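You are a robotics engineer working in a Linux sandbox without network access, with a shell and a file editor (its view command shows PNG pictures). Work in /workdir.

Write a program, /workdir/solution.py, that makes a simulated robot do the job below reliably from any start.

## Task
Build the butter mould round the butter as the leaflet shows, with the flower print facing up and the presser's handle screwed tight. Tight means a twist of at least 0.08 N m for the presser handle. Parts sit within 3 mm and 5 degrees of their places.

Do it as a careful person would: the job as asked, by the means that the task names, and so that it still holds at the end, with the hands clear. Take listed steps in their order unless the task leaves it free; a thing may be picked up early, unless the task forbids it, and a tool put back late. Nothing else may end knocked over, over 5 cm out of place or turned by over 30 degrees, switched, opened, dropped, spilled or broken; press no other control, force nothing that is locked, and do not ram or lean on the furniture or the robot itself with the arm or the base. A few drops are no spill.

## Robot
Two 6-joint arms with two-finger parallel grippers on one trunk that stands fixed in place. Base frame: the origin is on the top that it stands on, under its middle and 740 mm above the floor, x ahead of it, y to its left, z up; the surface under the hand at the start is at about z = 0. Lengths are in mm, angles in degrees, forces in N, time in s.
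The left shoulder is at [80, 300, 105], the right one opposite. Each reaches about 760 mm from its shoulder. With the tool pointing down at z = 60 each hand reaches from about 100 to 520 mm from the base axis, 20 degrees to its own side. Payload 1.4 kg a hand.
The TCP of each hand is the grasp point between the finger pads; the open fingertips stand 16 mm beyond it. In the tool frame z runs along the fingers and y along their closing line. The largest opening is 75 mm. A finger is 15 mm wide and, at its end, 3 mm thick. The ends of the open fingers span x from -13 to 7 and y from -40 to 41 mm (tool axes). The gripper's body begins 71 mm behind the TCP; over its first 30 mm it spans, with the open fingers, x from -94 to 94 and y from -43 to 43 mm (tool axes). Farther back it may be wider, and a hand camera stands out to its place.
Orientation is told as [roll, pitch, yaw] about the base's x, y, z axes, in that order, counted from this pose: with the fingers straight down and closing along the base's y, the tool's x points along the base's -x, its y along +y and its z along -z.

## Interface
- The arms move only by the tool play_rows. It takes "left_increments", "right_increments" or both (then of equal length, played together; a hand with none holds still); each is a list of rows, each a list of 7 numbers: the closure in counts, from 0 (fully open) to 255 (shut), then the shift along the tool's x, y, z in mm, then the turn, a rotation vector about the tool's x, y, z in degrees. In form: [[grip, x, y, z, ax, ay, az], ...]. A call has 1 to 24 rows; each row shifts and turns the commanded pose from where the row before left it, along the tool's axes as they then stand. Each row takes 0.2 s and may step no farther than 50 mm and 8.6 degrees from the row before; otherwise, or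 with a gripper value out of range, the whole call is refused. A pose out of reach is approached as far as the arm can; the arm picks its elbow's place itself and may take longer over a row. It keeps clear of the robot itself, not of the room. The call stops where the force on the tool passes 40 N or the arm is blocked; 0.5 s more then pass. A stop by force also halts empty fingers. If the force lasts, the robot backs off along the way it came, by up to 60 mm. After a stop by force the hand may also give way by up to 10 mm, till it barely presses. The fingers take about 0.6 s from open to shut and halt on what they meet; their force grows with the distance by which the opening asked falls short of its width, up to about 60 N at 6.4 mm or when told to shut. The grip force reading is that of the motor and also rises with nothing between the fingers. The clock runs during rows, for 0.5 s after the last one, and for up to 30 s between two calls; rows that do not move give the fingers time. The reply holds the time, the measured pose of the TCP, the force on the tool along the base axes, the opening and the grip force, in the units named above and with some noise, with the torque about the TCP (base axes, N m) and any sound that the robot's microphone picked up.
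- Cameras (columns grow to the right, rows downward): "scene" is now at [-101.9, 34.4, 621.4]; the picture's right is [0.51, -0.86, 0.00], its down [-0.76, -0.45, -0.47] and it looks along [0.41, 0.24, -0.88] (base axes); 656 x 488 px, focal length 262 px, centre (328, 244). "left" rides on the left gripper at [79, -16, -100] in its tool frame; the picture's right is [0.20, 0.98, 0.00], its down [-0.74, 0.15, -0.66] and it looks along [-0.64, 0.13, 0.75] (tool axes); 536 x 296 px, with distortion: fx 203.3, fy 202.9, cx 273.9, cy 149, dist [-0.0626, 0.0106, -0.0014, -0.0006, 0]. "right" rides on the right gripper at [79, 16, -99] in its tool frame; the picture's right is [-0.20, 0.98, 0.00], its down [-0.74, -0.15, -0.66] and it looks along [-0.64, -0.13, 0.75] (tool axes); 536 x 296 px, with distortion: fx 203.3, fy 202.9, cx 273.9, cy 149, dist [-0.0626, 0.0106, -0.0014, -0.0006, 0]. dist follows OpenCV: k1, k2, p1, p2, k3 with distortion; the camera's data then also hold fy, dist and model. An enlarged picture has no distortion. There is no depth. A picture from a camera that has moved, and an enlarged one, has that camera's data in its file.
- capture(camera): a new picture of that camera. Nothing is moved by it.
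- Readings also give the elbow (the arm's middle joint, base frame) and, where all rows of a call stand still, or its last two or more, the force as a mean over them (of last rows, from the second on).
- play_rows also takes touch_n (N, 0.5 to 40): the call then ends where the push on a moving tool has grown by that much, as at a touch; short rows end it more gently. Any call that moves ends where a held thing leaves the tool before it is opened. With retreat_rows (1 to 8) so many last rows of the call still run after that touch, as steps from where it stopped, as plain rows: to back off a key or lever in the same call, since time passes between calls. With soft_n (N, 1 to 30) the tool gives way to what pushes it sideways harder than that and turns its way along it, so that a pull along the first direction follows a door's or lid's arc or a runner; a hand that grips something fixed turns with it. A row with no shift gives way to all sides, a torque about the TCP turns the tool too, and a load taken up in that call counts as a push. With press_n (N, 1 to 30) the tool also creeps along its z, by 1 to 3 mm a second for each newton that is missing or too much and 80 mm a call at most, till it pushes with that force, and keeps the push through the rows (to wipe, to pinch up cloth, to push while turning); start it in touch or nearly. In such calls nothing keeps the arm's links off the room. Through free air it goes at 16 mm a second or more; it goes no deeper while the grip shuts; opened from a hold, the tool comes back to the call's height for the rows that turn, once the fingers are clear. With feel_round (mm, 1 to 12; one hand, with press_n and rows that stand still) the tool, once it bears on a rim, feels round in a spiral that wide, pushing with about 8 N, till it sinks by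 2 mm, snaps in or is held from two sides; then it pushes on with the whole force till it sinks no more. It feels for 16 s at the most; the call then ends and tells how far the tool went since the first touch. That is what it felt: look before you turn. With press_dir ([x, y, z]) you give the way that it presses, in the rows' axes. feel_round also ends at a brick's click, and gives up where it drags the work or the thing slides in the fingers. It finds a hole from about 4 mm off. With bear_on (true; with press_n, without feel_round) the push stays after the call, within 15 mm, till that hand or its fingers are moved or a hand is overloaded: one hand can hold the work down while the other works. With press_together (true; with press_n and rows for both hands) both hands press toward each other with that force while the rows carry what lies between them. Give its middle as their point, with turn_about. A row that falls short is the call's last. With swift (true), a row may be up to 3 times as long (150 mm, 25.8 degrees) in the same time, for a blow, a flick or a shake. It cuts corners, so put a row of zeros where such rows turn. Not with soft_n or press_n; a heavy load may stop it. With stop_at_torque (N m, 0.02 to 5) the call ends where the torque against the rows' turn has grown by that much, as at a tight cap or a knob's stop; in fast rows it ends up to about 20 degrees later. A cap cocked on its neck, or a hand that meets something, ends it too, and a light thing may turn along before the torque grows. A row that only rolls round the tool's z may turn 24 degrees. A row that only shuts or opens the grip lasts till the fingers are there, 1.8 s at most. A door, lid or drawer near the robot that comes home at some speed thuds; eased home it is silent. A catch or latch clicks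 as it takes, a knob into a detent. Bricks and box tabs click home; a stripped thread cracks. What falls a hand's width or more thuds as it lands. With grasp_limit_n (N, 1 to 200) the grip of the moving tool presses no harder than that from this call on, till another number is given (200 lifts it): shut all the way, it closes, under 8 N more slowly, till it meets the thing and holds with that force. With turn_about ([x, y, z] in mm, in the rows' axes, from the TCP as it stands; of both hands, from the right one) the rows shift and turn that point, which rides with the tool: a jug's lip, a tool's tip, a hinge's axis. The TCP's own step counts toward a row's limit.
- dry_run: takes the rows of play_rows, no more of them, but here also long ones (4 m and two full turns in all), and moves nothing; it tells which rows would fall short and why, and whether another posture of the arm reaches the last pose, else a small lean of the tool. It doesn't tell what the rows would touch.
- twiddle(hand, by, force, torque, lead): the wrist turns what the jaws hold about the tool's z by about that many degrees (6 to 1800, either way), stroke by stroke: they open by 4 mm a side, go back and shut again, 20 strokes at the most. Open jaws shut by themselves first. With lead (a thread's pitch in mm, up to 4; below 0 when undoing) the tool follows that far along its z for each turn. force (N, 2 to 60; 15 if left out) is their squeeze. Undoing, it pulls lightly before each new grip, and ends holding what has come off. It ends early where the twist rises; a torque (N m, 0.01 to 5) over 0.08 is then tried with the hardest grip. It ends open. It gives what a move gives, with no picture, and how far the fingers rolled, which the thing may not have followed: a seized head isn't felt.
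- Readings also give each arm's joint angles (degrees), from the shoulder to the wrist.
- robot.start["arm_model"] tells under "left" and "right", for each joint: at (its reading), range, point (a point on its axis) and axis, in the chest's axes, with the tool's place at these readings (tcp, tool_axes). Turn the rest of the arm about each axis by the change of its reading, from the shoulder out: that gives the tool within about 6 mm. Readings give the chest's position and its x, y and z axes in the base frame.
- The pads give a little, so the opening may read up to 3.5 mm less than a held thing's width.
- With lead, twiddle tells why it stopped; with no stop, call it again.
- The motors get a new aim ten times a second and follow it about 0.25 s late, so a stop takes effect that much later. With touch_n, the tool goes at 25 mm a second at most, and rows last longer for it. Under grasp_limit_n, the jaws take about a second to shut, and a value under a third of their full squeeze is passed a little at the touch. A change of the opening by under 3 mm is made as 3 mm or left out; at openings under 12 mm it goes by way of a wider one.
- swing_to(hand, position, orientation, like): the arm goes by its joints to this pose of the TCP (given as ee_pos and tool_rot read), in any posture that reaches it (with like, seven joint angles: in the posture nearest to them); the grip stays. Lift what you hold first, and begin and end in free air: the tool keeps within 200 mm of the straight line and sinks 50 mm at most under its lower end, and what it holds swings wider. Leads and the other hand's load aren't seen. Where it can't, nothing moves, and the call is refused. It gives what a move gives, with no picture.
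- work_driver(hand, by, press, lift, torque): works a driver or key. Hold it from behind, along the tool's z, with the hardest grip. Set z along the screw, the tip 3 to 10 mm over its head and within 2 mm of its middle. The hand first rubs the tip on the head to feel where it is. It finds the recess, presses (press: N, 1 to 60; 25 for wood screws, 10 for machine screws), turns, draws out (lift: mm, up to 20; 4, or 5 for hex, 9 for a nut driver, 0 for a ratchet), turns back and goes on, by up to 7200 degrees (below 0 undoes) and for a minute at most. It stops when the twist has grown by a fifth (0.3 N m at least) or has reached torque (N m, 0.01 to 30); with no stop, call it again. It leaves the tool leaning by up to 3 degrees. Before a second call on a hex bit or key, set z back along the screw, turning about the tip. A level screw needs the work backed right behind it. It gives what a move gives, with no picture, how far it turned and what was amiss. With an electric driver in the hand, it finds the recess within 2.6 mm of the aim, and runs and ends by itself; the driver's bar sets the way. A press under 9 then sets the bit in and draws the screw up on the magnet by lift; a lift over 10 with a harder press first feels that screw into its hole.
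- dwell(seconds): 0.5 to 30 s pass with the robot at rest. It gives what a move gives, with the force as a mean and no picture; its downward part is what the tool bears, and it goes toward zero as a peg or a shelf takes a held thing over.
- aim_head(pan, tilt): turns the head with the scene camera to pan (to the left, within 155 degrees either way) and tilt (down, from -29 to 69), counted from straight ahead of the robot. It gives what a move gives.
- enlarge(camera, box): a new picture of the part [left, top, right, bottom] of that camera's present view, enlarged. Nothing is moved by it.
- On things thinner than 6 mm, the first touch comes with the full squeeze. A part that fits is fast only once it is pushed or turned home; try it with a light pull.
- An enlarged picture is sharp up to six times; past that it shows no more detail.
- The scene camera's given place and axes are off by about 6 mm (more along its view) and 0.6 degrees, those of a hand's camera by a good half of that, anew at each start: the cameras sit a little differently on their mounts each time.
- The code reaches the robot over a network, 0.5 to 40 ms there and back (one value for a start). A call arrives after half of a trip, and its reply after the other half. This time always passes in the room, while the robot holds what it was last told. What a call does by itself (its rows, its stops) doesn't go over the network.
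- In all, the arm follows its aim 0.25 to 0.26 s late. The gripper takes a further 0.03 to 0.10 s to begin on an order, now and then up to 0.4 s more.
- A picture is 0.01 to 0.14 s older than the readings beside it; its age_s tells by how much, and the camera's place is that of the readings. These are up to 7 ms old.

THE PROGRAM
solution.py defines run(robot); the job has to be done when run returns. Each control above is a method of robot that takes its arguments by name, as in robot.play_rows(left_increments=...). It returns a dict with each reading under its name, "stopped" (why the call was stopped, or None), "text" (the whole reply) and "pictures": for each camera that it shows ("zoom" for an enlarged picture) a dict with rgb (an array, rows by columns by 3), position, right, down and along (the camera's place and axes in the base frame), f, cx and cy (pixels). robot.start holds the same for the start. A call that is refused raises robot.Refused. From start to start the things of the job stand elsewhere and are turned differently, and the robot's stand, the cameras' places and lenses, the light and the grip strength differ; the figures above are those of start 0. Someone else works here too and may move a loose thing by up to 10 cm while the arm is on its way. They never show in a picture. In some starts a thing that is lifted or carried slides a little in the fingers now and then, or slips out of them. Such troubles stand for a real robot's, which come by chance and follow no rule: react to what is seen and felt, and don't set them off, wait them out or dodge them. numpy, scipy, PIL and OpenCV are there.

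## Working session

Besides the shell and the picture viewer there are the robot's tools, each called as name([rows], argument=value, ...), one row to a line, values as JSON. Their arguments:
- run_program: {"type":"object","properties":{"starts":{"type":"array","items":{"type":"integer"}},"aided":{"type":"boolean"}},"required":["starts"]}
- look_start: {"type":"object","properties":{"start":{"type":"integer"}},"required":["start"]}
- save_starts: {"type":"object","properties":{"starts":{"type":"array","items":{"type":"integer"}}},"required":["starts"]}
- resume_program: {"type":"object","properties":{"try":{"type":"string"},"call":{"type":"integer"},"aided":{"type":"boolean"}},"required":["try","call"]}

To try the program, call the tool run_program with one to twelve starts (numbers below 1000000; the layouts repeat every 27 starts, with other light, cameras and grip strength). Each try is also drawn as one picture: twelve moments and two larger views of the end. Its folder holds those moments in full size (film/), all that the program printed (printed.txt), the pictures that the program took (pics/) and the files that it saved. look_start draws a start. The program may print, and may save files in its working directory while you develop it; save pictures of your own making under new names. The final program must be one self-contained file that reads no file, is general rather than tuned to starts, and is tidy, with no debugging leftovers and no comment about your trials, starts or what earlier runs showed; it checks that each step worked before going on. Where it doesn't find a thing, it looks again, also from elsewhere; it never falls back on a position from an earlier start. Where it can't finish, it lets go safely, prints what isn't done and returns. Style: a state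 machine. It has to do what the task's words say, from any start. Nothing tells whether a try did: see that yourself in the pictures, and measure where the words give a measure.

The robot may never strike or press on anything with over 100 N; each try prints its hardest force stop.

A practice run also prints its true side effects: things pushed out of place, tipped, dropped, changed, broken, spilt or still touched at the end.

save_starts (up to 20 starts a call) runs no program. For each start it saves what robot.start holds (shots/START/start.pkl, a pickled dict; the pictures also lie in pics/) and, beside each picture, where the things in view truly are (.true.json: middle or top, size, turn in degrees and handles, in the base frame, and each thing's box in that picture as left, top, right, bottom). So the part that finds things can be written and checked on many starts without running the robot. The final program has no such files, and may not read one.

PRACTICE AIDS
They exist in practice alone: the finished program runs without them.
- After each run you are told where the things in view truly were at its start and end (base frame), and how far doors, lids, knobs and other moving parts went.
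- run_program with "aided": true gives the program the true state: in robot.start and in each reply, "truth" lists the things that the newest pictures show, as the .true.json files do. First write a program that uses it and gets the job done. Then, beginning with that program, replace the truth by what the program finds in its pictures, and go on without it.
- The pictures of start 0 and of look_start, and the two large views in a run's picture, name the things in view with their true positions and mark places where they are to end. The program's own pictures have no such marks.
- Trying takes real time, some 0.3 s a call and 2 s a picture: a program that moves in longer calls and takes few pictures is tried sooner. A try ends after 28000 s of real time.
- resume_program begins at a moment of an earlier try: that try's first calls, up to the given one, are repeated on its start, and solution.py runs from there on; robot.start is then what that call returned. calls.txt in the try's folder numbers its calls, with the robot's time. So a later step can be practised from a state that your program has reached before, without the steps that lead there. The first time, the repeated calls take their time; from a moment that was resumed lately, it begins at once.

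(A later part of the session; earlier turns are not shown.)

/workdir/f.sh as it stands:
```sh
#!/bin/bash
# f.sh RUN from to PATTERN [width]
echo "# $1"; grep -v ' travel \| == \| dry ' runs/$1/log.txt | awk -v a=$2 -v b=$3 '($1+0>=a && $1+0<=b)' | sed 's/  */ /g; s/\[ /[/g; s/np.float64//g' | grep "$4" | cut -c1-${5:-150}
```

```bash
cd /workdir; sed -n 803,816p runs/045_start189/calls.txt | cut -c1-600; ./f.sh 045_start189 760 814 "." 260 | grep -v TRUTH
```

```text
803 1070.0 s play_rows
804 1070.9 s play_rows
805 1071.8 s play_rows
806 1072.8 s play_rows
807 1073.6 s play_rows
808 1074.5 s play_rows
809 1080.0 s play_rows
810 1081.3 s play_rows
811 1081.3 s capture
812 1081.4 s enlarge
813 1081.4 s enlarge
814 1093.2 s play_rows
815 1098.6 s play_rows
816 1101.6 s play_rows
# 045_start189
 760 1016 fk [0. 0.08 17.33 -0.07 0.12 -0.04] [0.38 -0.53 0.03 -0.22 -0.26 0.05]
 763 1016 whole [0.64 0.42 0.79 0.76 0.68 0.66]
 763 1016 note l base 0.91 0.91 19 0.87 [0.02 0.53 0.07 0.06 0. 0.01] True
 763 1016 note l base 0.96 0.96 23 0.11 [0.02 0.11 0.02 0.01 -0. 0.01] True
 763 1016 note s base 0.73 0.68 60 0.03 [-0. -0.04 0.01 0. 0. 0. ] True
 763 1016 note l end 1 0.25 0.40 5 0.00 [0. -0.01 0.01 0.02 0. -0. ] False
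 763 1016 note l end 1 0.39 0.38 13 0.02 [-0.04 0.01 -0. -0.01 -0.01 -0. ] True
 763 1016 note s end 1 0.75 0.52 12 0.01 [-0.01 -0.01 -0. 0.02 0. -0. ] True
 763 1016 note l end 1 0.29 0.35 5 0.02 [0.04 -0.04 0.01 0.15 0. -0.02] False
 763 1016 note l end 1 0.41 0.31 14 0.88 [0.7 -0.1 -0. 0.32 0.08 -0.04] True
 763 1016 note s end 1 0.86 0.77 13 0.09 [0.08 -0.01 -0.03 0.02 0.02 -0.05] True
 763 1016 note s end 1 0.86 0.76 12 0.61 [0.53 -0.08 -0.04 0.31 0.06 -0.06] True
 763 1016 note l end 1 0.41 0.32 14 0.20 [0.22 -0.02 0.01 0.03 0.02 -0.03] True
 763 1016 note l end 1 0.31 0.30 6 0.00 [0.02 -0. 0. 0. 0. 0. ] False
 763 1016 no mishap end 1 [0.45 0.42 0.42] [-0.03 -0. -0.01 0.01 0. -0. ]
 763 1016 note l end 2 0.53 0.48 23 0.41 [0. -0.09 0.02 0.24 0.01 -0.04] True
 763 1016 note l end 2 0.00 0.00 0 0.00 [0. 0. 0. 0. 0. 0.] False
 763 1016 note s end 2 0.57 0.56 20 0.09 [0.04 0.04 -0.02 -0.05 0.01 0.02] True
 763 1016 note l end 2 0.55 0.40 23 0.26 [0.02 0.02 -0.03 0.62 -0. 0.04] True
 763 1016 note l end 2 0.00 0.00 0 0.00 [0. 0. 0. 0. 0. 0.] False
 763 1016 note s end 2 0.54 0.56 21 0.19 [0.25 0.05 -0.02 -0.09 0.03 0. ] True
 763 1016 note s end 2 0.56 0.56 20 0.34 [0.43 0.03 0.02 -0.05 0.05 0.01] True
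 763 1016 note l end 2 0.00 0.00 0 0.00 [0. 0. 0. 0. 0. 0.] False
 763 1016 note l end 2 0.51 0.47 23 0.52 [0.04 -0.12 0. 0.27 0.01 -0.02] True
 763 1016 no mishap end 2 [0.5 0.44 0.44] [0.04 0.04 -0.03 0.18 0.01 -0.02]
 763 1016 note l side 1 0.84 0.66 23 0.13 [0.05 0.05 0.07 -0.08 -0. 0.01] True
 763 1016 note l side 1 0.98 0.98 23 0.00 [0. -0. -0. 0. 0. -0.] True
 763 1016 note s side 1 0.87 0.87 54 0.03 [-0.02 -0.02 -0. -0.01 -0. 0.02] True
 763 1016 no mishap side 1 [0.82] [0.01 -0. -0. -0.09 -0. 0. ]
 763 1016 note l side 2 0.48 0.43 44 0.62 [0.01 0.09 0.01 -0.23 0.01 -0.01] True
 763 1016 note l side 2 0.83 0.82 48 0.27 [0.04 0. 0.05 0.12 0.01 -0.03] True
 763 1016 note s side 2 0.76 0.73 54 0.64 [0.02 -0.09 0.02 0.1 0.01 0.02] True
 763 1016 note l side 2 0.72 0.72 44 0.80 [0.01 0.22 0.01 -0.94 0.01 -0.21] True
 763 1016 note l side 2 0.54 0.52 55 0.33 [0.08 -0.08 0.02 -0.19 -0. 0.06] True
 763 1016 note s side 2 0.29 0.20 55 0.53 [0.15 -0.23 -0.04 -0.11 -0.01 0.13] False
 763 1016 note s side 2 0.77 0.74 54 0.14 [0.27 -0.03 -0.02 0.11 -0.02 -0.04] True
 763 1016 note l side 2 0.81 0.79 49 0.19 [-0.05 -0.01 -0.01 -0.1 0.01 -0.05] True
 763 1016 note l side 2 0.43 0.41 27 0.01 [0.01 0.02 -0.01 -0. 0.01 0. ] True
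 763 1016 no mishap side 2 [0.66 0.43 0.61] [0.03 0.01 0.01 -0.03 -0. 0. ]
 763 1016 note l butter 0.00 0.00 0 0.00 [0. 0. 0. 0. 0. 0.] False
 763 1016 note l plate 0.00 0.00 0 0.00 [0. 0. 0. 0. 0. 0.] False
 763 1016 note l presser 0.91 0.91 21 0.01 [0. 0.01 0.02 -0. 0. -0.01] True
 763 1016 note l presser 0.58 0.51 47 0.25 [0.05 -0.03 0.09 0.06 -0. 0. ] True
 763 1016 note s presser 0.73 0.68 50 0.18 [-0.05 -0.03 0.04 -0.1 -0. -0.01] True
 763 1016 note l presser 0.86 0.86 22 1.47 [0.14 -0.74 0.05 0.04 0.01 0.17] True
 763 1016 note l presser 0.58 0.57 32 0.22 [0.08 0.11 0.09 -0.01 -0.02 0.11] True
 763 1016 note s presser 0.63 0.54 50 1.59 [-0.2 -0.24 0.18 0. -0.01 -0.12] True
 763 1016 note s presser 0.72 0.66 50 3.60 [-0.21 -1.05 0.15 0.02 0. -0.43] True
 763 1016 note l presser 0.57 0.54 48 0.86 [0.05 -0.23 0.11 -0.01 0.01 0.22] True
 763 1016 note l presser 0.90 0.88 22 0.09 [0.09 -0. 0.01 -0. 0.01 -0.01] True
 763 1016 no mishap presser [0.66 0.6 0.61] [0.01 -0.01 0.03 -0.04 -0.01 -0.01]
 763 1016 note l yoke 1 0.38 0.32 28 0.19 [-0.07 -0.08 -0. 0.08 0.02 -0.04] True
 763 1016 note l yoke 1 0.00 0.00 0 0.00 [0. 0. 0. 0. 0. 0.] False
 763 1016 note s yoke 1 0.57 0.56 75 0.06 [-0. -0.01 -0.01 -0.1 -0.01 -0.01] True
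 763 1016 note l yoke 1 0.55 0.53 25 0.55 [-0.37 -0.21 -0.04 0.59 -0. -0.02] True
 763 1016 note l yoke 1 0.00 0.00 0 0.00 [0. 0. 0. 0. 0. 0.] False
 763 1016 note s yoke 1 0.42 0.33 76 0.48 [0.19 0.05 -0.05 -0.28 0.04 -0.09] True
 763 1016 note s yoke 1 0.58 0.56 76 0.60 [-0.33 0.01 -0.03 -0.78 -0.02 0.05] True
 763 1016 note l yoke 1 0.00 0.00 0 0.00 [0. 0. 0. 0. 0. 0.] False
 763 1016 note l yoke 1 0.39 0.33 28 0.36 [-0.12 -0.15 -0.02 0.01 0.03 -0.2 ] True
 763 1016 no mishap yoke 1 [0.47 0.39 0.42] [-0.02 -0.04 -0.01 -0.02 0.01 -0.03]
 763 1016 note l yoke 2 0.88 0.88 21 0.00 [-0.02 0.01 -0. 0.01 0. 0. ] True
 763 1016 note l yoke 2 0.88 0.87 71 0.34 [-0.02 0.13 0.04 -0.04 -0. 0.01] True
 763 1016 note s yoke 2 0.52 0.53 51 0.00 [-0. -0.01 0. -0.01 -0. -0. ] True
 763 1016 note l yoke 2 0.87 0.88 21 0.09 [-0.15 0.1 0.01 -0.13 0.01 -0.09] True
 763 1016 note l yoke 2 0.88 0.87 71 0.29 [-0.03 0.21 0.01 -0.05 -0. -0.04] True
 763 1016 note s yoke 2 0.52 0.53 51 0.04 [-0.01 -0.05 0.03 0.02 -0. -0. ] True
 763 1016 note s yoke 2 0.52 0.53 51 0.06 [-0.04 0.05 -0.01 -0.24 -0.01 -0.07] True
 763 1016 note l yoke 2 0.88 0.87 71 0.31 [-0.14 0.19 0.08 0.05 0.01 -0.07] True
 763 1016 note l yoke 2 0.87 0.88 21 0.02 [-0.01 0. -0.02 0.03 0. 0. ] True
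 763 1016 no mishap yoke 2 [0.7 0.64 0.64] [-0.02 0.06 0.02 -0.04 -0. 0.01]
 763 1016 note l handle 0.67 0.59 20 0.01 [-0.02 0.01 0.02 -0. -0.01 0. ] True
 763 1016 note l handle 0.76 0.61 49 0.03 [0.05 -0.03 -0. -0.01 -0.02 -0. ] True
 763 1016 note s handle 0.74 0.74 30 1.34 [-0.26 0.04 -0.37 0. -0.05 0.08] True
 763 1016 note l handle 0.66 0.58 21 0.02 [0.04 -0.04 0.07 -0.09 -0.16 0. ] True
 763 1016 note l handle 0.76 0.62 50 0.04 [-0. 0.01 -0.05 0.08 0.1 -0. ] True
 763 1016 note s handle 0.76 0.75 30 1.13 [-0.29 0.04 -0.48 -0.05 -0.13 0. ] True
 763 1016 note s handle 0.78 0.77 30 0.53 [-0.53 0.2 -0.6 0.28 0.51 -0. ] True
 763 1016 note l handle 0.76 0.62 50 0.96 [0.29 -0.17 0.2 -0.26 -0.53 0. ] True
 763 1016 note l handle 0.67 0.59 20 0.01 [-0. -0. 0.01 -0. -0.02 -0. ] True
 763 1016 no mishap handle [0.67 0.64 0.64] [-0.08 0.03 -0.17 0. -0.08 0.08]
 763 1016 ERR watch handle [-0.89 -0.18 -0.27] tilt 0.12 0
 763 1016 watch [-0.55 0.65 16.84 -0.12 0.11 0.05] in hand [1.15 0.22 -0.65 0.44 0.17 -0.1 ]
 764 1023 pushed 0 [0.4 0.99 9.87 0.07 -0.11 0.05] [2.9, 0.9, 2.2]
 781 1040 stroke 9.87 15 [6 5 7 7 7 6 6 5] [4.1, 0.6, 2.3] 18.10 [5.54 2.88 8.24]
 787 1044 whole [0.53 0.17 0.53 0.16 0.59 0.57]
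 787 1044 note s base 0.60 0.58 302 0.37 [0.23 -0.18 0.01 0.01 0.05 -0.05] True
 787 1044 note l base 0.63 0.54 218 1.62 [-5.26 -3.71 0.04 -0.09 0.06 0.34] True
 787 1044 note l base 0.63 0.48 282 0.33 [-0.01 -0.15 -0.03 0.02 0.02 -0.05] True
 787 1044 whole [0.6 0.58 0.64 0.54 0.63 0.48]
 787 1044 REGAIN 0.42 0.56
 787 1044 note l base 0.85 0.81 42 0.18 [0.02 0.11 0.02 0.03 -0.01 0. ] True
 787 1044 note l base 0.92 0.90 10 0.04 [0.01 0.02 -0. -0.01 -0.01 -0.01] True
 787 1044 note s base 0.68 0.63 70 0.23 [-0.08 0.04 0.01 0. 0.01 -0.02] True
 787 1044 note l end 1 0.66 0.63 12 0.16 [0.01 0.04 -0. -0.14 0. 0.02] True
 787 1044 note l end 1 0.66 0.67 17 0.04 [0.02 -0.01 -0. 0.05 0. 0.03] True
 787 1044 note s end 1 0.72 0.72 10 0.28 [0.07 -0.08 -0.05 0.06 0. 0. ] True
 787 1044 note l end 1 0.44 0.24 14 0.00 [0. -0.01 0. 0.02 0. 0.04] True
 787 1044 note l end 1 0.67 0.66 16 0.09 [0.01 -0.02 -0. 0.09 0. 0.07] True
 787 1044 note s end 1 0.51 0.47 12 0.08 [0.05 -0.06 -0.03 0.03 0. 0.02] True
 787 1044 note s end 1 0.76 0.56 11 0.40 [0.2 -0.17 -0.03 0.61 0.02 0.02] True
 787 1044 note l end 1 0.72 0.69 16 0.07 [-0.12 0.02 -0. -0.08 -0.01 0.02] True
 787 1044 note l end 1 0.32 0.25 14 0.02 [-0. 0.02 -0.01 -0.02 0. 0.01] False
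 787 1044 no mishap end 1 [0.63 0.44 0.46] [0.02 0.01 -0.03 -0.03 0. 0.02]
 787 1044 note l end 2 0.83 0.82 8 0.04 [0.03 0.02 -0.01 -0.05 0.01 -0.01] True
 787 1044 note l end 2 0.82 0.72 17 0.03 [-0.02 0.02 -0.01 -0.03 -0.01 -0.02] True
 787 1044 note s end 2 0.56 0.54 18 0.02 [0. -0.02 0.01 0.02 -0. -0.02] True
 787 1044 note l end 2 0.84 0.80 6 0.02 [0.03 0.04 -0. -0.15 0. -0.02] False
 787 1044 note l end 2 0.81 0.70 17 0.29 [0.41 0.02 0. -0.05 0.05 -0.03] True
 787 1044 note s end 2 0.56 0.54 18 0.04 [0.04 -0.02 0.02 0.03 0. -0.06] True
 787 1044 note s end 2 0.70 0.68 19 1.79 [0.34 -0.36 0.07 1.31 0.04 0.04] True
 787 1044 note l end 2 0.26 0.14 16 0.09 [0.13 -0. -0. 0.01 0.02 0.01] False
 787 1044 note l end 2 0.39 0.42 7 0.00 [0.01 0. -0. -0.01 0. -0. ] False
 787 1044 no mishap end 2 [0.63 0.56 0.38] [0.01 0.02 -0. -0.05 -0.01 -0.04]
 787 1044 note l side 1 0.82 0.68 23 0.15 [-0. 0.03 0.02 -0.11 -0. -0. ] True
 787 1044 note l side 1 0.72 0.26 50 0.09 [0.01 0.02 0.01 -0.06 -0.01 0.01] True
 787 1044 note s side 1 0.61 0.56 17 0.28 [0.06 0.07 0.03 -0.07 -0. -0.01] True
 787 1044 note l side 1 0.84 0.67 23 0.26 [-0.15 0.11 0.02 -0.51 -0.01 0.05] True
 787 1044 note l side 1 0.78 0.26 51 0.05 [0.01 -0.02 -0.01 -0.08 -0. 0.08] True
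 787 1044 note s side 1 0.76 0.62 16 0.29 [0.01 0.08 0.03 -0.08 0.01 0.01] True
 787 1044 note s side 1 0.77 0.62 16 0.51 [-0.09 0.17 0.01 -0.79 0. -0.03] True
 787 1044 note l side 1 0.78 0.26 51 0.41 [-0.02 -0.07 -0.04 0.12 -0.01 0.2 ] True
 787 1044 note l side 1 0.87 0.77 22 0.02 [-0.04 -0.01 0.01 0.01 0. -0. ] True
 787 1044 no mishap side 1 [0.58 0.54 0.54] [0.02 0.02 0. -0.22 -0. 0. ]
 787 1044 note l side 2 0.65 0.61 34 0.43 [-0.02 0.05 -0.01 -0.2 -0. 0.03] True
 787 1044 note l side 2 0.73 0.67 44 0.31 [0.01 -0.02 -0. 0.09 0. 0.04] True
 787 1044 note s side 2 0.76 0.73 63 0.44 [0.07 -0.05 0. 0.05 0.03 0.03] True
 787 1044 note l side 2 0.68 0.65 34 0.14 [-0.1 0.05 -0.01 -0.25 -0.01 0.19] True
 787 1044 note l side 2 0.76 0.70 44 0.32 [0.21 -0.04 -0.03 0.06 -0. 0.07] True
 787 1044 note s side 2 0.77 0.74 62 0.97 [0.16 -0.04 0.02 0.13 0.02 -0.17] True
 787 1044 note s side 2 0.77 0.73 62 0.14 [0.29 -0.02 -0.02 -0.01 0.02 0. ] True
 787 1044 note l side 2 0.74 0.68 45 0.18 [-0.03 0.06 0.01 -0.05 -0.01 0.06] True
 787 1044 note l side 2 0.64 0.62 32 0.33 [-0. 0.08 -0. -0.05 -0.01 0.06] True
 787 1044 no mishap side 2 [0.66 0.63 0.62] [0.03 -0. -0. -0.07 0. 0. ]
 787 1044 note l butter 0.00 0.00 0 0.00 [0. 0. 0. 0. 0. 0.] False
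 787 1044 note l plate 0.00 0.00 0 0.00 [0. 0. 0. 0. 0. 0.] False
 787 1044 note l presser 0.92 0.91 23 3.03 [1.86 -1.48 0.03 0.04 0. -0.23] True
 787 1044 note l presser 0.84 0.77 42 0.84 [0.15 -0.28 0.1 -0.12 0.02 0.19] True
 787 1044 note s presser 0.64 0.51 40 0.45 [-0.1 -0.1 0.09 -0.02 0.01 -0.02] True
 787 1044 note l presser 0.54 0.20 23 2.37 [0.05 -0.89 0.05 0.06 -0.02 -0.37] True
 787 1044 note l presser 0.77 0.71 42 7.43 [1.8 -0.64 0.09 0.02 0.03 0.16] True
 787 1044 note s presser 0.60 0.46 39 0.19 [-0.01 -0.1 0.04 0. 0.03 -0.04] True
 787 1044 note s presser 0.51 0.40 40 2.97 [1.35 -0.22 -0.07 0.01 0.03 -0.03] True
 787 1044 note l presser 0.67 0.60 40 1.99 [0.49 0.33 0.08 -0.04 0.02 0.1 ] True
 787 1044 note l presser 0.45 0.26 23 0.07 [0.07 -0. 0.02 -0. 0.01 -0.01] True
 787 1044 no mishap presser [0.72 0.63 0.45] [1.9 -1.76 0.11 -0.09 0.02 -0.04]
 787 1044 note l yoke 1 0.59 0.51 31 0.02 [0. 0. -0.01 -0.04 -0. -0.01] True
 787 1044 note l yoke 1 0.61 0.33 73 0.09 [0.07 -0.04 0.02 -0.02 -0.02 -0.01] True
 787 1044 note s yoke 1 0.54 0.51 69 0.26 [0.1 0.04 0. -0.05 -0.01 -0. ] True
 787 1044 note l yoke 1 0.59 0.54 31 0.24 [-0.07 0.1 -0.03 -0.43 -0.01 -0.18] True
 787 1044 note l yoke 1 0.68 0.57 75 0.82 [0.28 -0.36 -0.02 -0.3 0.01 -0.21] True
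 787 1044 note s yoke 1 0.64 0.58 68 0.52 [0.08 0.09 -0.03 -0.08 0.04 -0.07] True
 787 1044 note s yoke 1 0.65 0.60 68 0.66 [0.27 0.25 -0.04 -0.53 0.02 -0.28] True
 787 1044 note l yoke 1 0.68 0.59 75 0.66 [0.02 -0.35 -0. -0.14 0. -0.13] True
 787 1044 note l yoke 1 0.60 0.55 31 0.01 [-0.02 -0.02 -0.01 -0.02 -0. -0.02] True
 787 1044 no mishap yoke 1 [0.51 0.53 0.54] [0.57 0.14 0.03 0.31 -0. -0.44]
 787 1044 note l yoke 2 0.48 0.47 37 0.05 [-0.01 -0.03 -0.03 0.03 0.01 -0.01] True
 787 1044 note l yoke 2 0.51 0.44 46 0.08 [-0. -0.05 -0.04 -0.05 0.01 -0.04] True
 787 1044 note s yoke 2 0.49 0.49 48 0.03 [0.04 -0.01 0.01 -0.01 0. -0.02] True
 787 1044 note l yoke 2 0.51 0.51 36 0.25 [-0.21 -0.13 -0.03 0.35 -0. 0.15] True
 787 1044 note l yoke 2 0.61 0.59 48 0.37 [-0.04 -0.01 0. 0.25 -0. 0.16] True
 787 1044 note s yoke 2 0.41 0.35 48 0.05 [0.05 0.04 -0.03 -0.01 0.01 -0.03] True
 787 1044 note s yoke 2 0.52 0.51 46 0.35 [0.37 0.06 0.01 -0.2 0.01 -0.25] True
 787 1044 note l yoke 2 0.52 0.46 46 0.62 [-0.37 0.04 -0.07 -0.05 0.05 -0.08] True
 787 1044 note l yoke 2 0.48 0.47 36 0.04 [-0.02 -0.02 -0.03 0.01 0. 0.02] True
 787 1044 no mishap yoke 2 [0.48 0.43 0.42] [-0. -0.06 -0.01 -0.02 0.01 -0.04]
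 787 1044 note l handle 0.57 0.52 28 0.77 [0.03 0.02 -1.28 -0.2 0.06 -0. ] True
 787 1044 note l handle 0.69 0.67 55 0.72 [-0.07 -0.1 0.01 0.29 -0.36 0.01] True
 787 1044 note s handle 0.69 0.70 49 1.04 [0.11 -0.18 -0.26 0.16 0.01 0.02] True
 787 1044 ERR regrip handle [-0.45 -0.33 -0.01] tilt 0.28 0
 787 1044 regrip 8.39 lean 0.00 64.53 False [1.94 -1.83 85.1 -0.05 0. -0.01]
 806 1073 stroke 8.65 30 [6 2 6 5 8 5 7 7] [3.0, 0.1, 0.8] 15.60 [-5.74 -0.25 8.85]
 813 1081 whole [0.32 0.14 0.29 0.13 0.26 0.22]
 813 1081 note s base 0.32 0.25 313 0.58 [-0.16 -2.49 -0. 0. 0.06 -0.13] False
 813 1081 note l base 0.54 0.51 208 0.64 [-2.07 -5.97 0.48 0.09 0.34 0.08] True
 813 1081 note l base 0.40 0.33 296 5.40 [0.07 -0.23 0.3 0.27 0.23 0.07] True
 813 1081 whole [0.32 0.25 0.56 0.5 0.45 0.35]
 813 1081 REGAIN 0.24 0.40
 813 1081 note l base 0.66 0.59 32 0.09 [-0.02 0.06 -0.01 0.03 0.02 -0.03] True
 813 1081 note l base 0.23 0.26 8 0.01 [0. 0.01 0. 0. -0. -0.01] False
 813 1081 note s base 0.52 0.41 74 1.24 [0.06 4.52 -0. 0. -0. 0.1 ] True
 813 1081 note l end 1 0.50 0.51 11 0.07 [0.01 0.03 -0. -0.09 0. 0.01] True
 813 1081 note l end 1 0.54 0.49 9 0.00 [-0.01 -0. 0. 0.02 0. 0.01] True
 813 1081 note s end 1 0.47 0.47 9 0.05 [-0.19 0.09 0.01 -0.02 -0. -0.06] True
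 813 1081 note l end 1 0.57 0.41 13 0.06 [-0.01 0.04 0. -0.16 0. 0.13] True
 813 1081 note l end 1 0.68 0.67 10 0.16 [0.17 -0.02 -0.01 0.08 0.01 0.16] True
 813 1081 note s end 1 0.54 0.58 10 0.29 [-0.67 0.13 0.01 -0.01 -0.02 -0.22] True
 813 1081 note s end 1 0.45 0.49 11 1.07 [-1.39 0.23 0.03 0. -0.05 -0.35] True
 813 1081 note l end 1 0.59 0.49 10 0.03 [-0.01 0.01 -0. -0.06 0. 0.1 ] True
 813 1081 note l end 1 0.56 0.49 12 0.09 [0.1 0.01 -0. -0.04 0.02 0.13] True
 813 1081 no mishap end 1 [0.47 0.46 0.45] [-0.01 0.01 0. -0.08 0. 0.02]
 813 1081 note l end 2 0.53 0.50 8 0.02 [-0. 0.01 -0.01 -0.04 0. 0. ] True
 813 1081 note l end 2 0.37 0.38 19 0.14 [0.07 0.02 -0.01 -0.06 0.04 0.02] True
 813 1081 note s end 2 0.06 0.13 19 0.00 [-0. 0.01 -0. -0.01 -0. -0. ] False
 813 1081 note l end 2 0.72 0.74 7 0.35 [-0.04 0.15 -0.02 -0.64 -0.01 -0.06] False
 813 1081 note l end 2 0.73 0.62 19 1.38 [0.68 0.2 -0. -0.82 0.1 -0.05] True
 813 1081 note s end 2 0.31 0.22 16 0.02 [-0.01 0.04 -0.01 -0.02 0. 0.03] False
 813 1081 note s end 2 0.32 0.25 17 0.34 [-0.01 0.19 -0.02 -0.61 -0. -0.01] False
 813 1081 note l end 2 0.73 0.62 19 1.38 [0.68 0.2 -0. -0.82 0.1 -0.05] True
 813 1081 note l end 2 0.63 0.33 8 0.00 [0. 0.01 -0. -0.01 -0. -0.01] True
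 813 1081 no mishap end 2 [0.3 0.41 0.41] [0.09 -0.15 0.04 -1.14 0.02 -0.02]
 813 1081 note l side 1 0.58 0.62 24 0.02 [-0.02 0.01 0.02 -0.03 -0. -0. ] True
 813 1081 note l side 1 0.47 0.37 58 0.22 [0. 0.04 0.04 -0.09 -0. -0.01] True
 813 1081 note s side 1 0.01 0.06 24 0.00 [-0. -0. -0. 0. 0. -0.] False
 813 1081 note l side 1 0.58 0.63 24 0.39 [-0.27 0.12 0.04 -0.57 -0.02 -0.03] True
 813 1081 note l side 1 0.54 0.37 60 0.94 [-0.01 0.11 0.04 -0.5 -0.06 0.45] True
 813 1081 note s side 1 0.01 0.07 22 0.00 [0. 0. 0. 0. -0. -0.] False
 813 1081 note s side 1 0.05 0.07 22 0.01 [-0.04 0.01 -0. -0.01 -0. -0.06] False
 813 1081 note l side 1 0.54 0.36 60 1.46 [-0.23 0.23 0.05 -1.09 -0.06 0.41] True
 813 1081 note l side 1 0.58 0.62 25 0.04 [-0.04 -0. 0.03 0.01 -0.01 0.03] True
 813 1081 no mishap side 1 [0.36 0.33 0.33] [-0.02 0.01 0. -0.12 -0. 0. ]
 813 1081 note l side 2 0.57 0.43 29 0.06 [-0.01 -0.01 0.01 0.08 0. 0.01] True
 813 1081 note l side 2 0.64 0.62 47 1.74 [0.04 -0.08 0.01 0.28 0.02 0.03] True
 813 1081 note s side 2 0.18 0.16 63 0.08 [-0.01 -0.09 0.01 0.02 0. -0.01] False
 813 1081 note l side 2 0.61 0.43 28 0.36 [-0.01 -0.04 0. 0.21 0.01 0.4 ] True
 813 1081 note l side 2 0.83 0.81 48 0.61 [0.31 -0.06 -0.03 0.15 0.01 0.12] True
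 813 1081 note s side 2 0.21 0.16 62 0.03 [-0.01 0.03 0. 0.01 0.04 -0.01] False
 813 1081 note s side 2 0.60 0.55 49 5.02 [-0.37 -0.21 0.06 2.33 0.12 0.58] True
 813 1081 note l side 2 0.14 0.08 30 0.21 [0.2 -0.01 -0.03 0.01 0.02 -0.02] False
 813 1081 note l side 2 0.05 0.10 20 0.00 [-0. 0. -0. -0. -0. 0.] False
 813 1081 no mishap side 2 [0.43 0.43 0.26] [0.02 -0.02 -0. 0.27 0. 0. ]
 813 1081 note l butter 0.00 0.00 0 0.00 [0. 0. 0. 0. 0. 0.] False
 813 1081 note l plate 0.00 0.00 0 0.00 [0. 0. 0. 0. 0. 0.] False
 813 1081 note l presser 0.22 0.16 24 0.05 [0.19 0.04 -0. -0.01 0.01 0.27] False
 813 1081 note l presser 0.13 0.07 48 0.07 [0.11 -0.25 0.01 0.01 -0.01 -0.24] False
 813 1081 note s presser 0.09 0.09 41 0.12 [0.03 0.4 -0.01 -0.03 -0. -0.16] False
 813 1081 note l presser 0.21 0.15 25 0.01 [0.03 0.03 -0. -0.01 0. 0.07] False
 813 1081 note l presser 0.13 0.07 48 0.01 [-0.01 -0.06 0.01 0. -0. -0.04] False
 813 1081 note s presser 0.12 0.11 37 0.01 [0.01 -0.07 0.01 0. 0. -0.03] False
 813 1081 note s presser 0.12 0.11 37 0.01 [0.01 -0.07 0.01 0. 0. -0.03] False
 813 1081 note l presser 0.13 0.07 48 0.01 [-0.01 -0.06 0.01 0. -0. -0.04] False
 813 1081 note l presser 0.21 0.15 25 0.01 [0.03 0.03 -0. -0.01 0. 0.07] False
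 813 1081 note l presser 0.57 0.48 26 2.08 [3.97 2.84 -0.99 -0.89 0.66 0.22] True
 813 1081 note l presser 0.60 0.44 45 1.12 [-0.43 1.35 2.61 1.07 0.7 -0.23] True
 813 1081 note s presser 0.39 0.20 42 0.69 [0.11 -0.19 -0.48 -0.62 0.57 -0.19] True
 813 1081 note s presser 0.50 0.41 43 1.46 [3.01 0.76 -3.52 -0.28 0.55 0.43] True
 813 1081 note l presser 0.54 0.30 44 2.37 [1.36 2.13 1.46 0.72 -0.12 -0.08] True
 813 1081 note l presser 0.59 0.50 24 0.06 [-0. 0.08 -0.01 0.05 0.01 0. ] True
 813 1081 no mishap presser [0.14 0.09 0.09 0.29 0.34] [0. 0. 0. 0. 0. 0.]
 813 1081 note l yoke 1 0.61 0.48 37 0.03 [-0.01 -0.03 0.03 -0.04 -0.03 -0.02] True
 813 1081 note l yoke 1 0.49 0.31 87 0.12 [0.02 -0.08 0.07 -0.1 -0.03 0.03] True
 813 1081 note s yoke 1 0.13 0.11 87 0.06 [0.02 -0.07 0.01 0.03 0. 0.01] False
 813 1081 note l yoke 1 0.61 0.51 38 0.21 [0.1 0.08 0.01 -0.39 -0.03 -0.19] True
 813 1081 note l yoke 1 0.47 0.32 86 0.15 [0.09 -0.08 0.06 -0.13 -0.02 0.11] True
 813 1081 note s yoke 1 0.12 0.11 92 0.03 [0.03 -0.04 0.01 0.04 0. 0.01] False
 813 1081 note s yoke 1 0.20 0.13 93 0.65 [0.12 -0.31 0.05 0.7 -0.02 -0.18] False
 813 1081 note l yoke 1 0.48 0.29 88 0.96 [0.77 -0.06 0.09 -0.04 -0.01 -0.09] True
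 813 1081 note l yoke 1 0.60 0.46 37 0.08 [-0.03 -0.03 0.03 -0.14 -0.03 -0.06] True
 813 1081 no mishap yoke 1 [0.36 0.3 0.3 ] [0.02 -0.09 0.01 -0.11 -0.02 0.01]
 813 1081 note l yoke 2 0.48 0.46 34 0.02 [-0.03 -0. -0.02 0.02 -0. 0.02] True
 813 1081 note l yoke 2 0.38 0.36 33 0.12 [-0.02 0.05 -0. -0.07 0. 0.01] True
 813 1081 note s yoke 2 0.24 0.22 47 0.50 [-0.07 0.22 -0.04 -0.08 -0.01 -0.01] False
 813 1081 note l yoke 2 0.55 0.53 34 0.40 [-0.27 0.02 -0.03 -0. -0.01 0.38] True
 813 1081 note l yoke 2 0.50 0.47 32 0.97 [-0.02 0.1 0. -0.29 -0. 0.12] True
 813 1081 note s yoke 2 0.26 0.28 48 0.99 [-0.12 0.35 -0.1 -0.08 -0.03 -0.09] False
 813 1081 note s yoke 2 0.42 0.42 45 2.43 [1.09 0.42 -0.01 -0.85 0.03 -0.54] True
 813 1081 note l yoke 2 0.41 0.34 32 0.78 [-0.46 0.18 -0.05 0.08 0.02 0.22] True
 813 1081 note l yoke 2 0.35 0.28 34 0.11 [-0.09 -0.02 -0.04 0.05 0.01 0.01] True
 813 1081 no mishap yoke 2 [0.35 0.36 0.33] [-0.08 -0.01 -0.04 -0.07 -0.04 0.65]
 813 1081 note l handle 0.05 0.09 25 0.02 [0.19 0.05 -0.06 0. 0.02 -0. ] False
 813 1081 note l handle 0.04 0.05 51 0.09 [0.04 0.31 -0.24 -0.07 -0.02 0. ] False
 813 1081 note s handle 0.08 0.06 47 0.05 [0.16 -0.23 0.11 0.05 0.03 -0.01] False
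 813 1081 ERR regrip handle [-18.51 8.21 -11.85] tilt 0.06 18
 813 1081 SETBACK the handle has come off the stud
```

```bash
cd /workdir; cat src/head.py src/kin.py src/arm.py; cat build.py
```

```text
import itertools
from collections import namedtuple
from contextlib import suppress
from functools import partial

import cv2
import numpy as np
from scipy.spatial.transform import Rotation

UP = np.array([0.0, 0.0, 1.0])


def pose(rot=None, pos=(0, 0, 0)):
    T = np.eye(4)
    if rot is not None:
        T[:3, :3] = rot
    T[:3, 3] = pos
    return T


def shift(x=0.0, y=0.0, z=0.0):
    return pose(None, (x, y, z))


def turn(axis, degrees):
    c, s = np.cos(np.radians(degrees)), np.sin(np.radians(degrees))
    i, j = {"x": (1, 2), "y": (2, 0), "z": (0, 1)}[axis]
    T = np.zeros(np.shape(degrees) + (4, 4)) + np.eye(4)
    T[..., i, i], T[..., i, j], T[..., j, i], T[..., j, j] = c, -s, s, c
    return T


def flat(x, y, yaw, z=0.0):
    return shift(x, y, z) @ turn("z", yaw)


def inv(T):
    return pose(T[:3, :3].T, -T[:3, :3].T @ T[:3, 3])


def apply(T, points):
    points = np.asarray(points, float)
    if T.ndim == 2:
        return points @ T[:3, :3].T + T[:3, 3]
    return points @ np.swapaxes(T[..., :3, :3], -1, -2) + T[..., None, :3, 3]


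def rotvec(T):
    return np.degrees(Rotation.from_matrix(T[:3, :3]).as_rotvec())


def twist(v):
    return pose(Rotation.from_rotvec(np.radians(v[3:6])).as_matrix(), v[:3])


def untwist(T):
    return np.r_[T[:3, 3], rotvec(T)]


def yaw_of(T):
    return np.degrees(np.arctan2(T[1, 0], T[0, 0]))


def wrap(angle, period=360.0):
    return (angle + period / 2) % period - period / 2


def blend(A, B, t):
    return A @ twist(untwist(inv(A) @ B) * t)


DOWN = turn("y", 180)
MOUNT = {"left": np.array([60.0, 300.0, 105.0]), "right": np.array([60.0, -300.0, 105.0])}
MAST = turn("y", -15)
SHOULDER, UPPER, FORE, BEND, LINK = 20.0, 264.0, 252.24, 13.76, 74.0
CRANK = np.array([44.0, 0.0, 166.3])
LOW = np.array([-140.0, -88.0, 22.0, -88.0, -80.0, -118.0])
HIGH = np.array([140.0, 118.0, 165.0, 88.0, 80.0, 118.0])


def frames(side, q):
    """Frames of upper arm, forearm, wrist link and tool, for one or many sets of joint angles."""
    q = np.moveaxis(np.asarray(q, float), -1, 0)
    upper = pose(None, MOUNT[side]) @ turn("z", q[0]) @ shift(SHOULDER) @ turn("y", q[1])
    fore = upper @ shift(z=UPPER) @ turn("y", q[2] - BEND)
    link = fore @ shift(z=FORE) @ turn("y", q[3] + BEND)
    tool = link @ shift(z=LINK) @ turn("x", -q[4]) @ turn("z", q[5]) @ shift(*CRANK)
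    return upper, fore, link, tool


def forward(side, q):
    return frames(side, q)[-1]


def inverse(side, T):
    """Joint angles for one or many tool poses; beyond the arm's length the elbow comes out past its stop."""
    R = T[..., :3, :3]
    w = T[..., :3, 3] - R @ CRANK - MOUNT[side]
    heading = np.arctan2(w[..., 1], w[..., 0])
    R = turn("z", -np.degrees(heading))[..., :3, :3] @ R
    swing = np.arcsin(np.clip(R[..., 1, 2], -1, 1))
    pitch = np.arctan2(R[..., 0, 2], R[..., 2, 2]) % (2 * np.pi)
    r = np.hypot(w[..., 0], w[..., 1]) - SHOULDER - LINK * np.sin(pitch)
    z = w[..., 2] - LINK * np.cos(pitch)
    c = np.clip((r * r + z * z - UPPER ** 2 - FORE ** 2) / (2 * UPPER * FORE), -1, 1)
    elbow = np.arccos(c)
    lift = np.arctan2(r, z) - np.arctan2(FORE * np.sin(elbow), UPPER + FORE * c)
    normal = R[..., 0, :] * np.cos(pitch)[..., None] - R[..., 2, :] * np.sin(pitch)[..., None]
    roll = np.arctan2(-normal[..., 1], normal[..., 0])
    q = np.degrees(np.stack([heading, lift, elbow, pitch - lift - elbow, swing, roll], -1))
    return q + [0, 0, BEND, -BEND, 0, 0]


def leeway(q, daring=0.0):
    """Degrees to the nearest end of a joint's useful range, or to where the hand may fold back on to the upper arm."""
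    fold = 166 + daring - 11 * np.cos(np.radians(q[..., 5])) - 0.35 * q[..., 3] - q[..., 2]
    return np.minimum(np.minimum(q - LOW, HIGH - q).min(-1), fold)


def tool_pose(reply, side):
    rot = Rotation.from_euler("xyz", reply[side + "_tool_rot"], degrees=True).as_matrix()
    return pose(rot @ DOWN[:3, :3], reply[side + "_ee_pos"])


# ---------------------------------------------------------------- driving an arm

DRAG = np.array([0.3, 0.7, 0.7, 0.5, 0.5, 0.5])
LAG_DOUBT = np.array([np.diag([d, 0.4 * d]) ** 2 for d in DRAG])


class Setback(Exception):
    """A step has not worked."""


class Arm:
    """One arm: what it is told, where it reads, and how far its soft joints trail their aim."""

    def __init__(self, robot, side):
        self.robot, self.side, self.reply = robot, side, robot.start
        self.q = inverse(side, tool_pose(robot.start, side))
        self.aim, self.way, self.grip, self.adrift = self.q.copy(), np.zeros(6), 0, False
        self.lag, self.lag_cov = np.c_[np.zeros(6), DRAG], LAG_DOUBT.copy()

    def reading(self, name):
        return self.reply[f"{self.side}_{name}"]

    def rows(self, aims, longest=np.inf, widest=np.inf):
        poses, rows = forward(self.side, np.r_[[self.aim], aims]), []
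        for A, B in zip(poses, poses[1:]):
            step = untwist(inv(A) @ B)
            parts = int(max(np.linalg.norm(step[:3]) / longest, np.linalg.norm(step[3:]) / widest)) + 1
            stops = [blend(A, B, k / parts) for k in range(parts + 1)]
            rows += [[self.grip, *untwist(inv(a) @ b).tolist()] for a, b in zip(stops, stops[1:])]
        return rows

    def play(self, aims, slipping=False, **options):
        """A row to each set of joint angles; where the fingers are expected to slip, that is no setback."""
        aims = np.clip(aims, 0.1 - HIGH, HIGH - 0.1)
        rows = self.rows(aims, 49, 8.5)
        for first in range(0, len(rows), 24):
            self.reply = self.robot.play_rows(**{self.side + "_increments": rows[first:first + 24]}, **options)
            self.q = inverse(self.side, tool_pose(self.reply, self.side))
            if self.reply["stopped"]:
                self.aim, self.way = self.q, np.zeros(6)
                if slipping and "left the tool" in self.reply["stopped"]:
                    return
                raise Setback(f"the {self.side} arm stopped: {self.reply['stopped']}")
            if "out of reach" in self.reply["text"]:
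                self.aim, self.way, self.adrift = self.q + self.lag[:, 0], np.zeros(6), True
                if np.linalg.norm((forward(self.side, self.aim) - forward(self.side, aims[-1]))[:3, 3]) < 5:
                    return
                raise Setback(f"the {self.side} arm fell short")
        self.aim = aims[-1]

    def take_aim(self):
        """After a row has fallen short, tell the arm anew where to be, so that the next rows start from a known pose."""
        T = forward(self.side, self.aim) @ inv(DOWN)
        with suppress(self.robot.Refused):
            self.reply = self.robot.swing_to(hand=self.side, position=T[:3, 3].tolist(), like=list(self.reading("joint angles")),
                                             orientation=Rotation.from_matrix(T[:3, :3]).as_euler("xyz", degrees=True).tolist())
            self.q, self.adrift = inverse(self.side, tool_pose(self.reply, self.side)), False

    def leading(self, path):
        """Aims that lie ahead of the path by each joint's sag and friction."""
        aims, anchor = [], self.q.copy()
        for q in path:
            moves = np.abs(q - anchor) > 0.15 * DRAG
            self.way = np.where(moves, np.sign(q - anchor), self.way)
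            anchor = np.where(moves, q, anchor)
            aims.append(q + self.lag[:, 0] + self.way * self.lag[:, 1])
        return aims

    def follow(self, path, speed=1.0, free=True):
        """Ease along joint angles; a move through free air also teaches the joints' lag."""
        path = np.r_[[self.q], path]
        poses = forward(self.side, path)
        steps = np.array([untwist(inv(A) @ B) for A, B in zip(poses, poses[1:])])
        cost = np.maximum(np.linalg.norm(steps[:, :3], axis=1) / 40, np.linalg.norm(steps[:, 3:], axis=1) / 7) / speed
        along = np.r_[0, np.cumsum(cost + 1e-9)]
        count = np.arange(int(along[-1] + 2.2))
        pace = np.cumsum(np.minimum(np.minimum(count + 1, count[::-1] + 0.6) / 2.5, 1.0))
        rows = np.stack([np.interp(pace / pace[-1] * along[-1], along, joint) for joint in path.T], 1)
        before = self.q
        self.play(self.leading(rows))
        if free:
            self.learn(before)

    def learn(self, before):
        travel = min(np.linalg.norm(self.q - before) / 40, 1.5)
        for j in range(6):
            self.lag_cov[j] += np.diag([0.6, 0.2]) ** 2 * DRAG[j] ** 2 * (travel ** 2 + 0.02)
            h = np.array([1.0, self.way[j]])
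            short = self.aim[j] - self.q[j] - h @ self.lag[j]
            if abs(self.q[j] - before[j]) > 0.15 * DRAG[j] or short * self.way[j] > 0:
                gain = self.lag_cov[j] @ h / (h @ self.lag_cov[j] @ h + (0.15 * DRAG[j]) ** 2)
                self.lag[j] += gain * short
                self.lag_cov[j] -= np.outer(gain, h @ self.lag_cov[j])
        self.lag[:, 1] = np.clip(self.lag[:, 1], 0.2 * DRAG, 2.5 * DRAG)

    def unlearn(self):
        """Doubt the lag again, as a move that met something has taught it wrongly."""
        self.lag[:, 1], self.lag_cov = np.minimum(self.lag[:, 1], DRAG), LAG_DOUBT.copy()

    def swing(self, stops, speed=1.0):
        """Through sets of joint angles, straight in the joints."""
        stops = [self.q, *stops]
        self.follow(np.concatenate([between(a, b, 3.0)[1:] for a, b in zip(stops, stops[1:])]), speed)
        if self.adrift:
            self.take_aim()

    def touch_down(self):
        """Go straight down till what is held meets something."""
        T = forward(self.side, self.aim)
        self.play([inverse(self.side, shift(z=-drop) @ T) for drop in np.arange(2, max(T[2, 3], 3), 10)], touch_n=6)

    def relax(self):
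        """Stop pressing: aim at where the arm is."""
        self.way = np.zeros(6)
        self.play([self.q + self.lag[:, 0]])

    def open(self, opening, rows=1, force=200):
        self.grip = int(np.clip(round(255 * (1 - opening / 75)), 0, 255))
        self.play([self.aim] * rows, True, grasp_limit_n=force)

    def shut(self, force):
        self.open(0, 3, force)


def folded(q):
    return np.r_[q[0], -10, 90, 35, 0, q[5]]


def between(a, b, step):
    return np.linspace(a, b, int(np.abs(np.subtract(b, a)).max() / step) + 2)
import sys,re,os
# build.py final | dev [checkpoint [state [extra.py]]]
src=''.join(open(f'/workdir/src/{n}.py').read() for n in 'head kin shape vision find parts arm world rummage eyes plan job'.split())
a=sys.argv[1:]+[None]*4
if a[0]=='final':
    src=''.join(l for l in src.splitlines(True) if not re.match(r'\s*(trace|show|mark)\(',l))
else:
    src+=open('/workdir/src/harness.py').read()+f"RESUME={a[1] and a[1]!='-' and os.path.abspath(a[1])!r}\nENTER={(a[2] if a[2]!='-' else None)!r}\n"+(open(a[3]).read() if a[3] else '')
open('/workdir/solution.py','w').write(src); compile(src,'solution.py','exec'); print(len(src.splitlines()),'lines')
```

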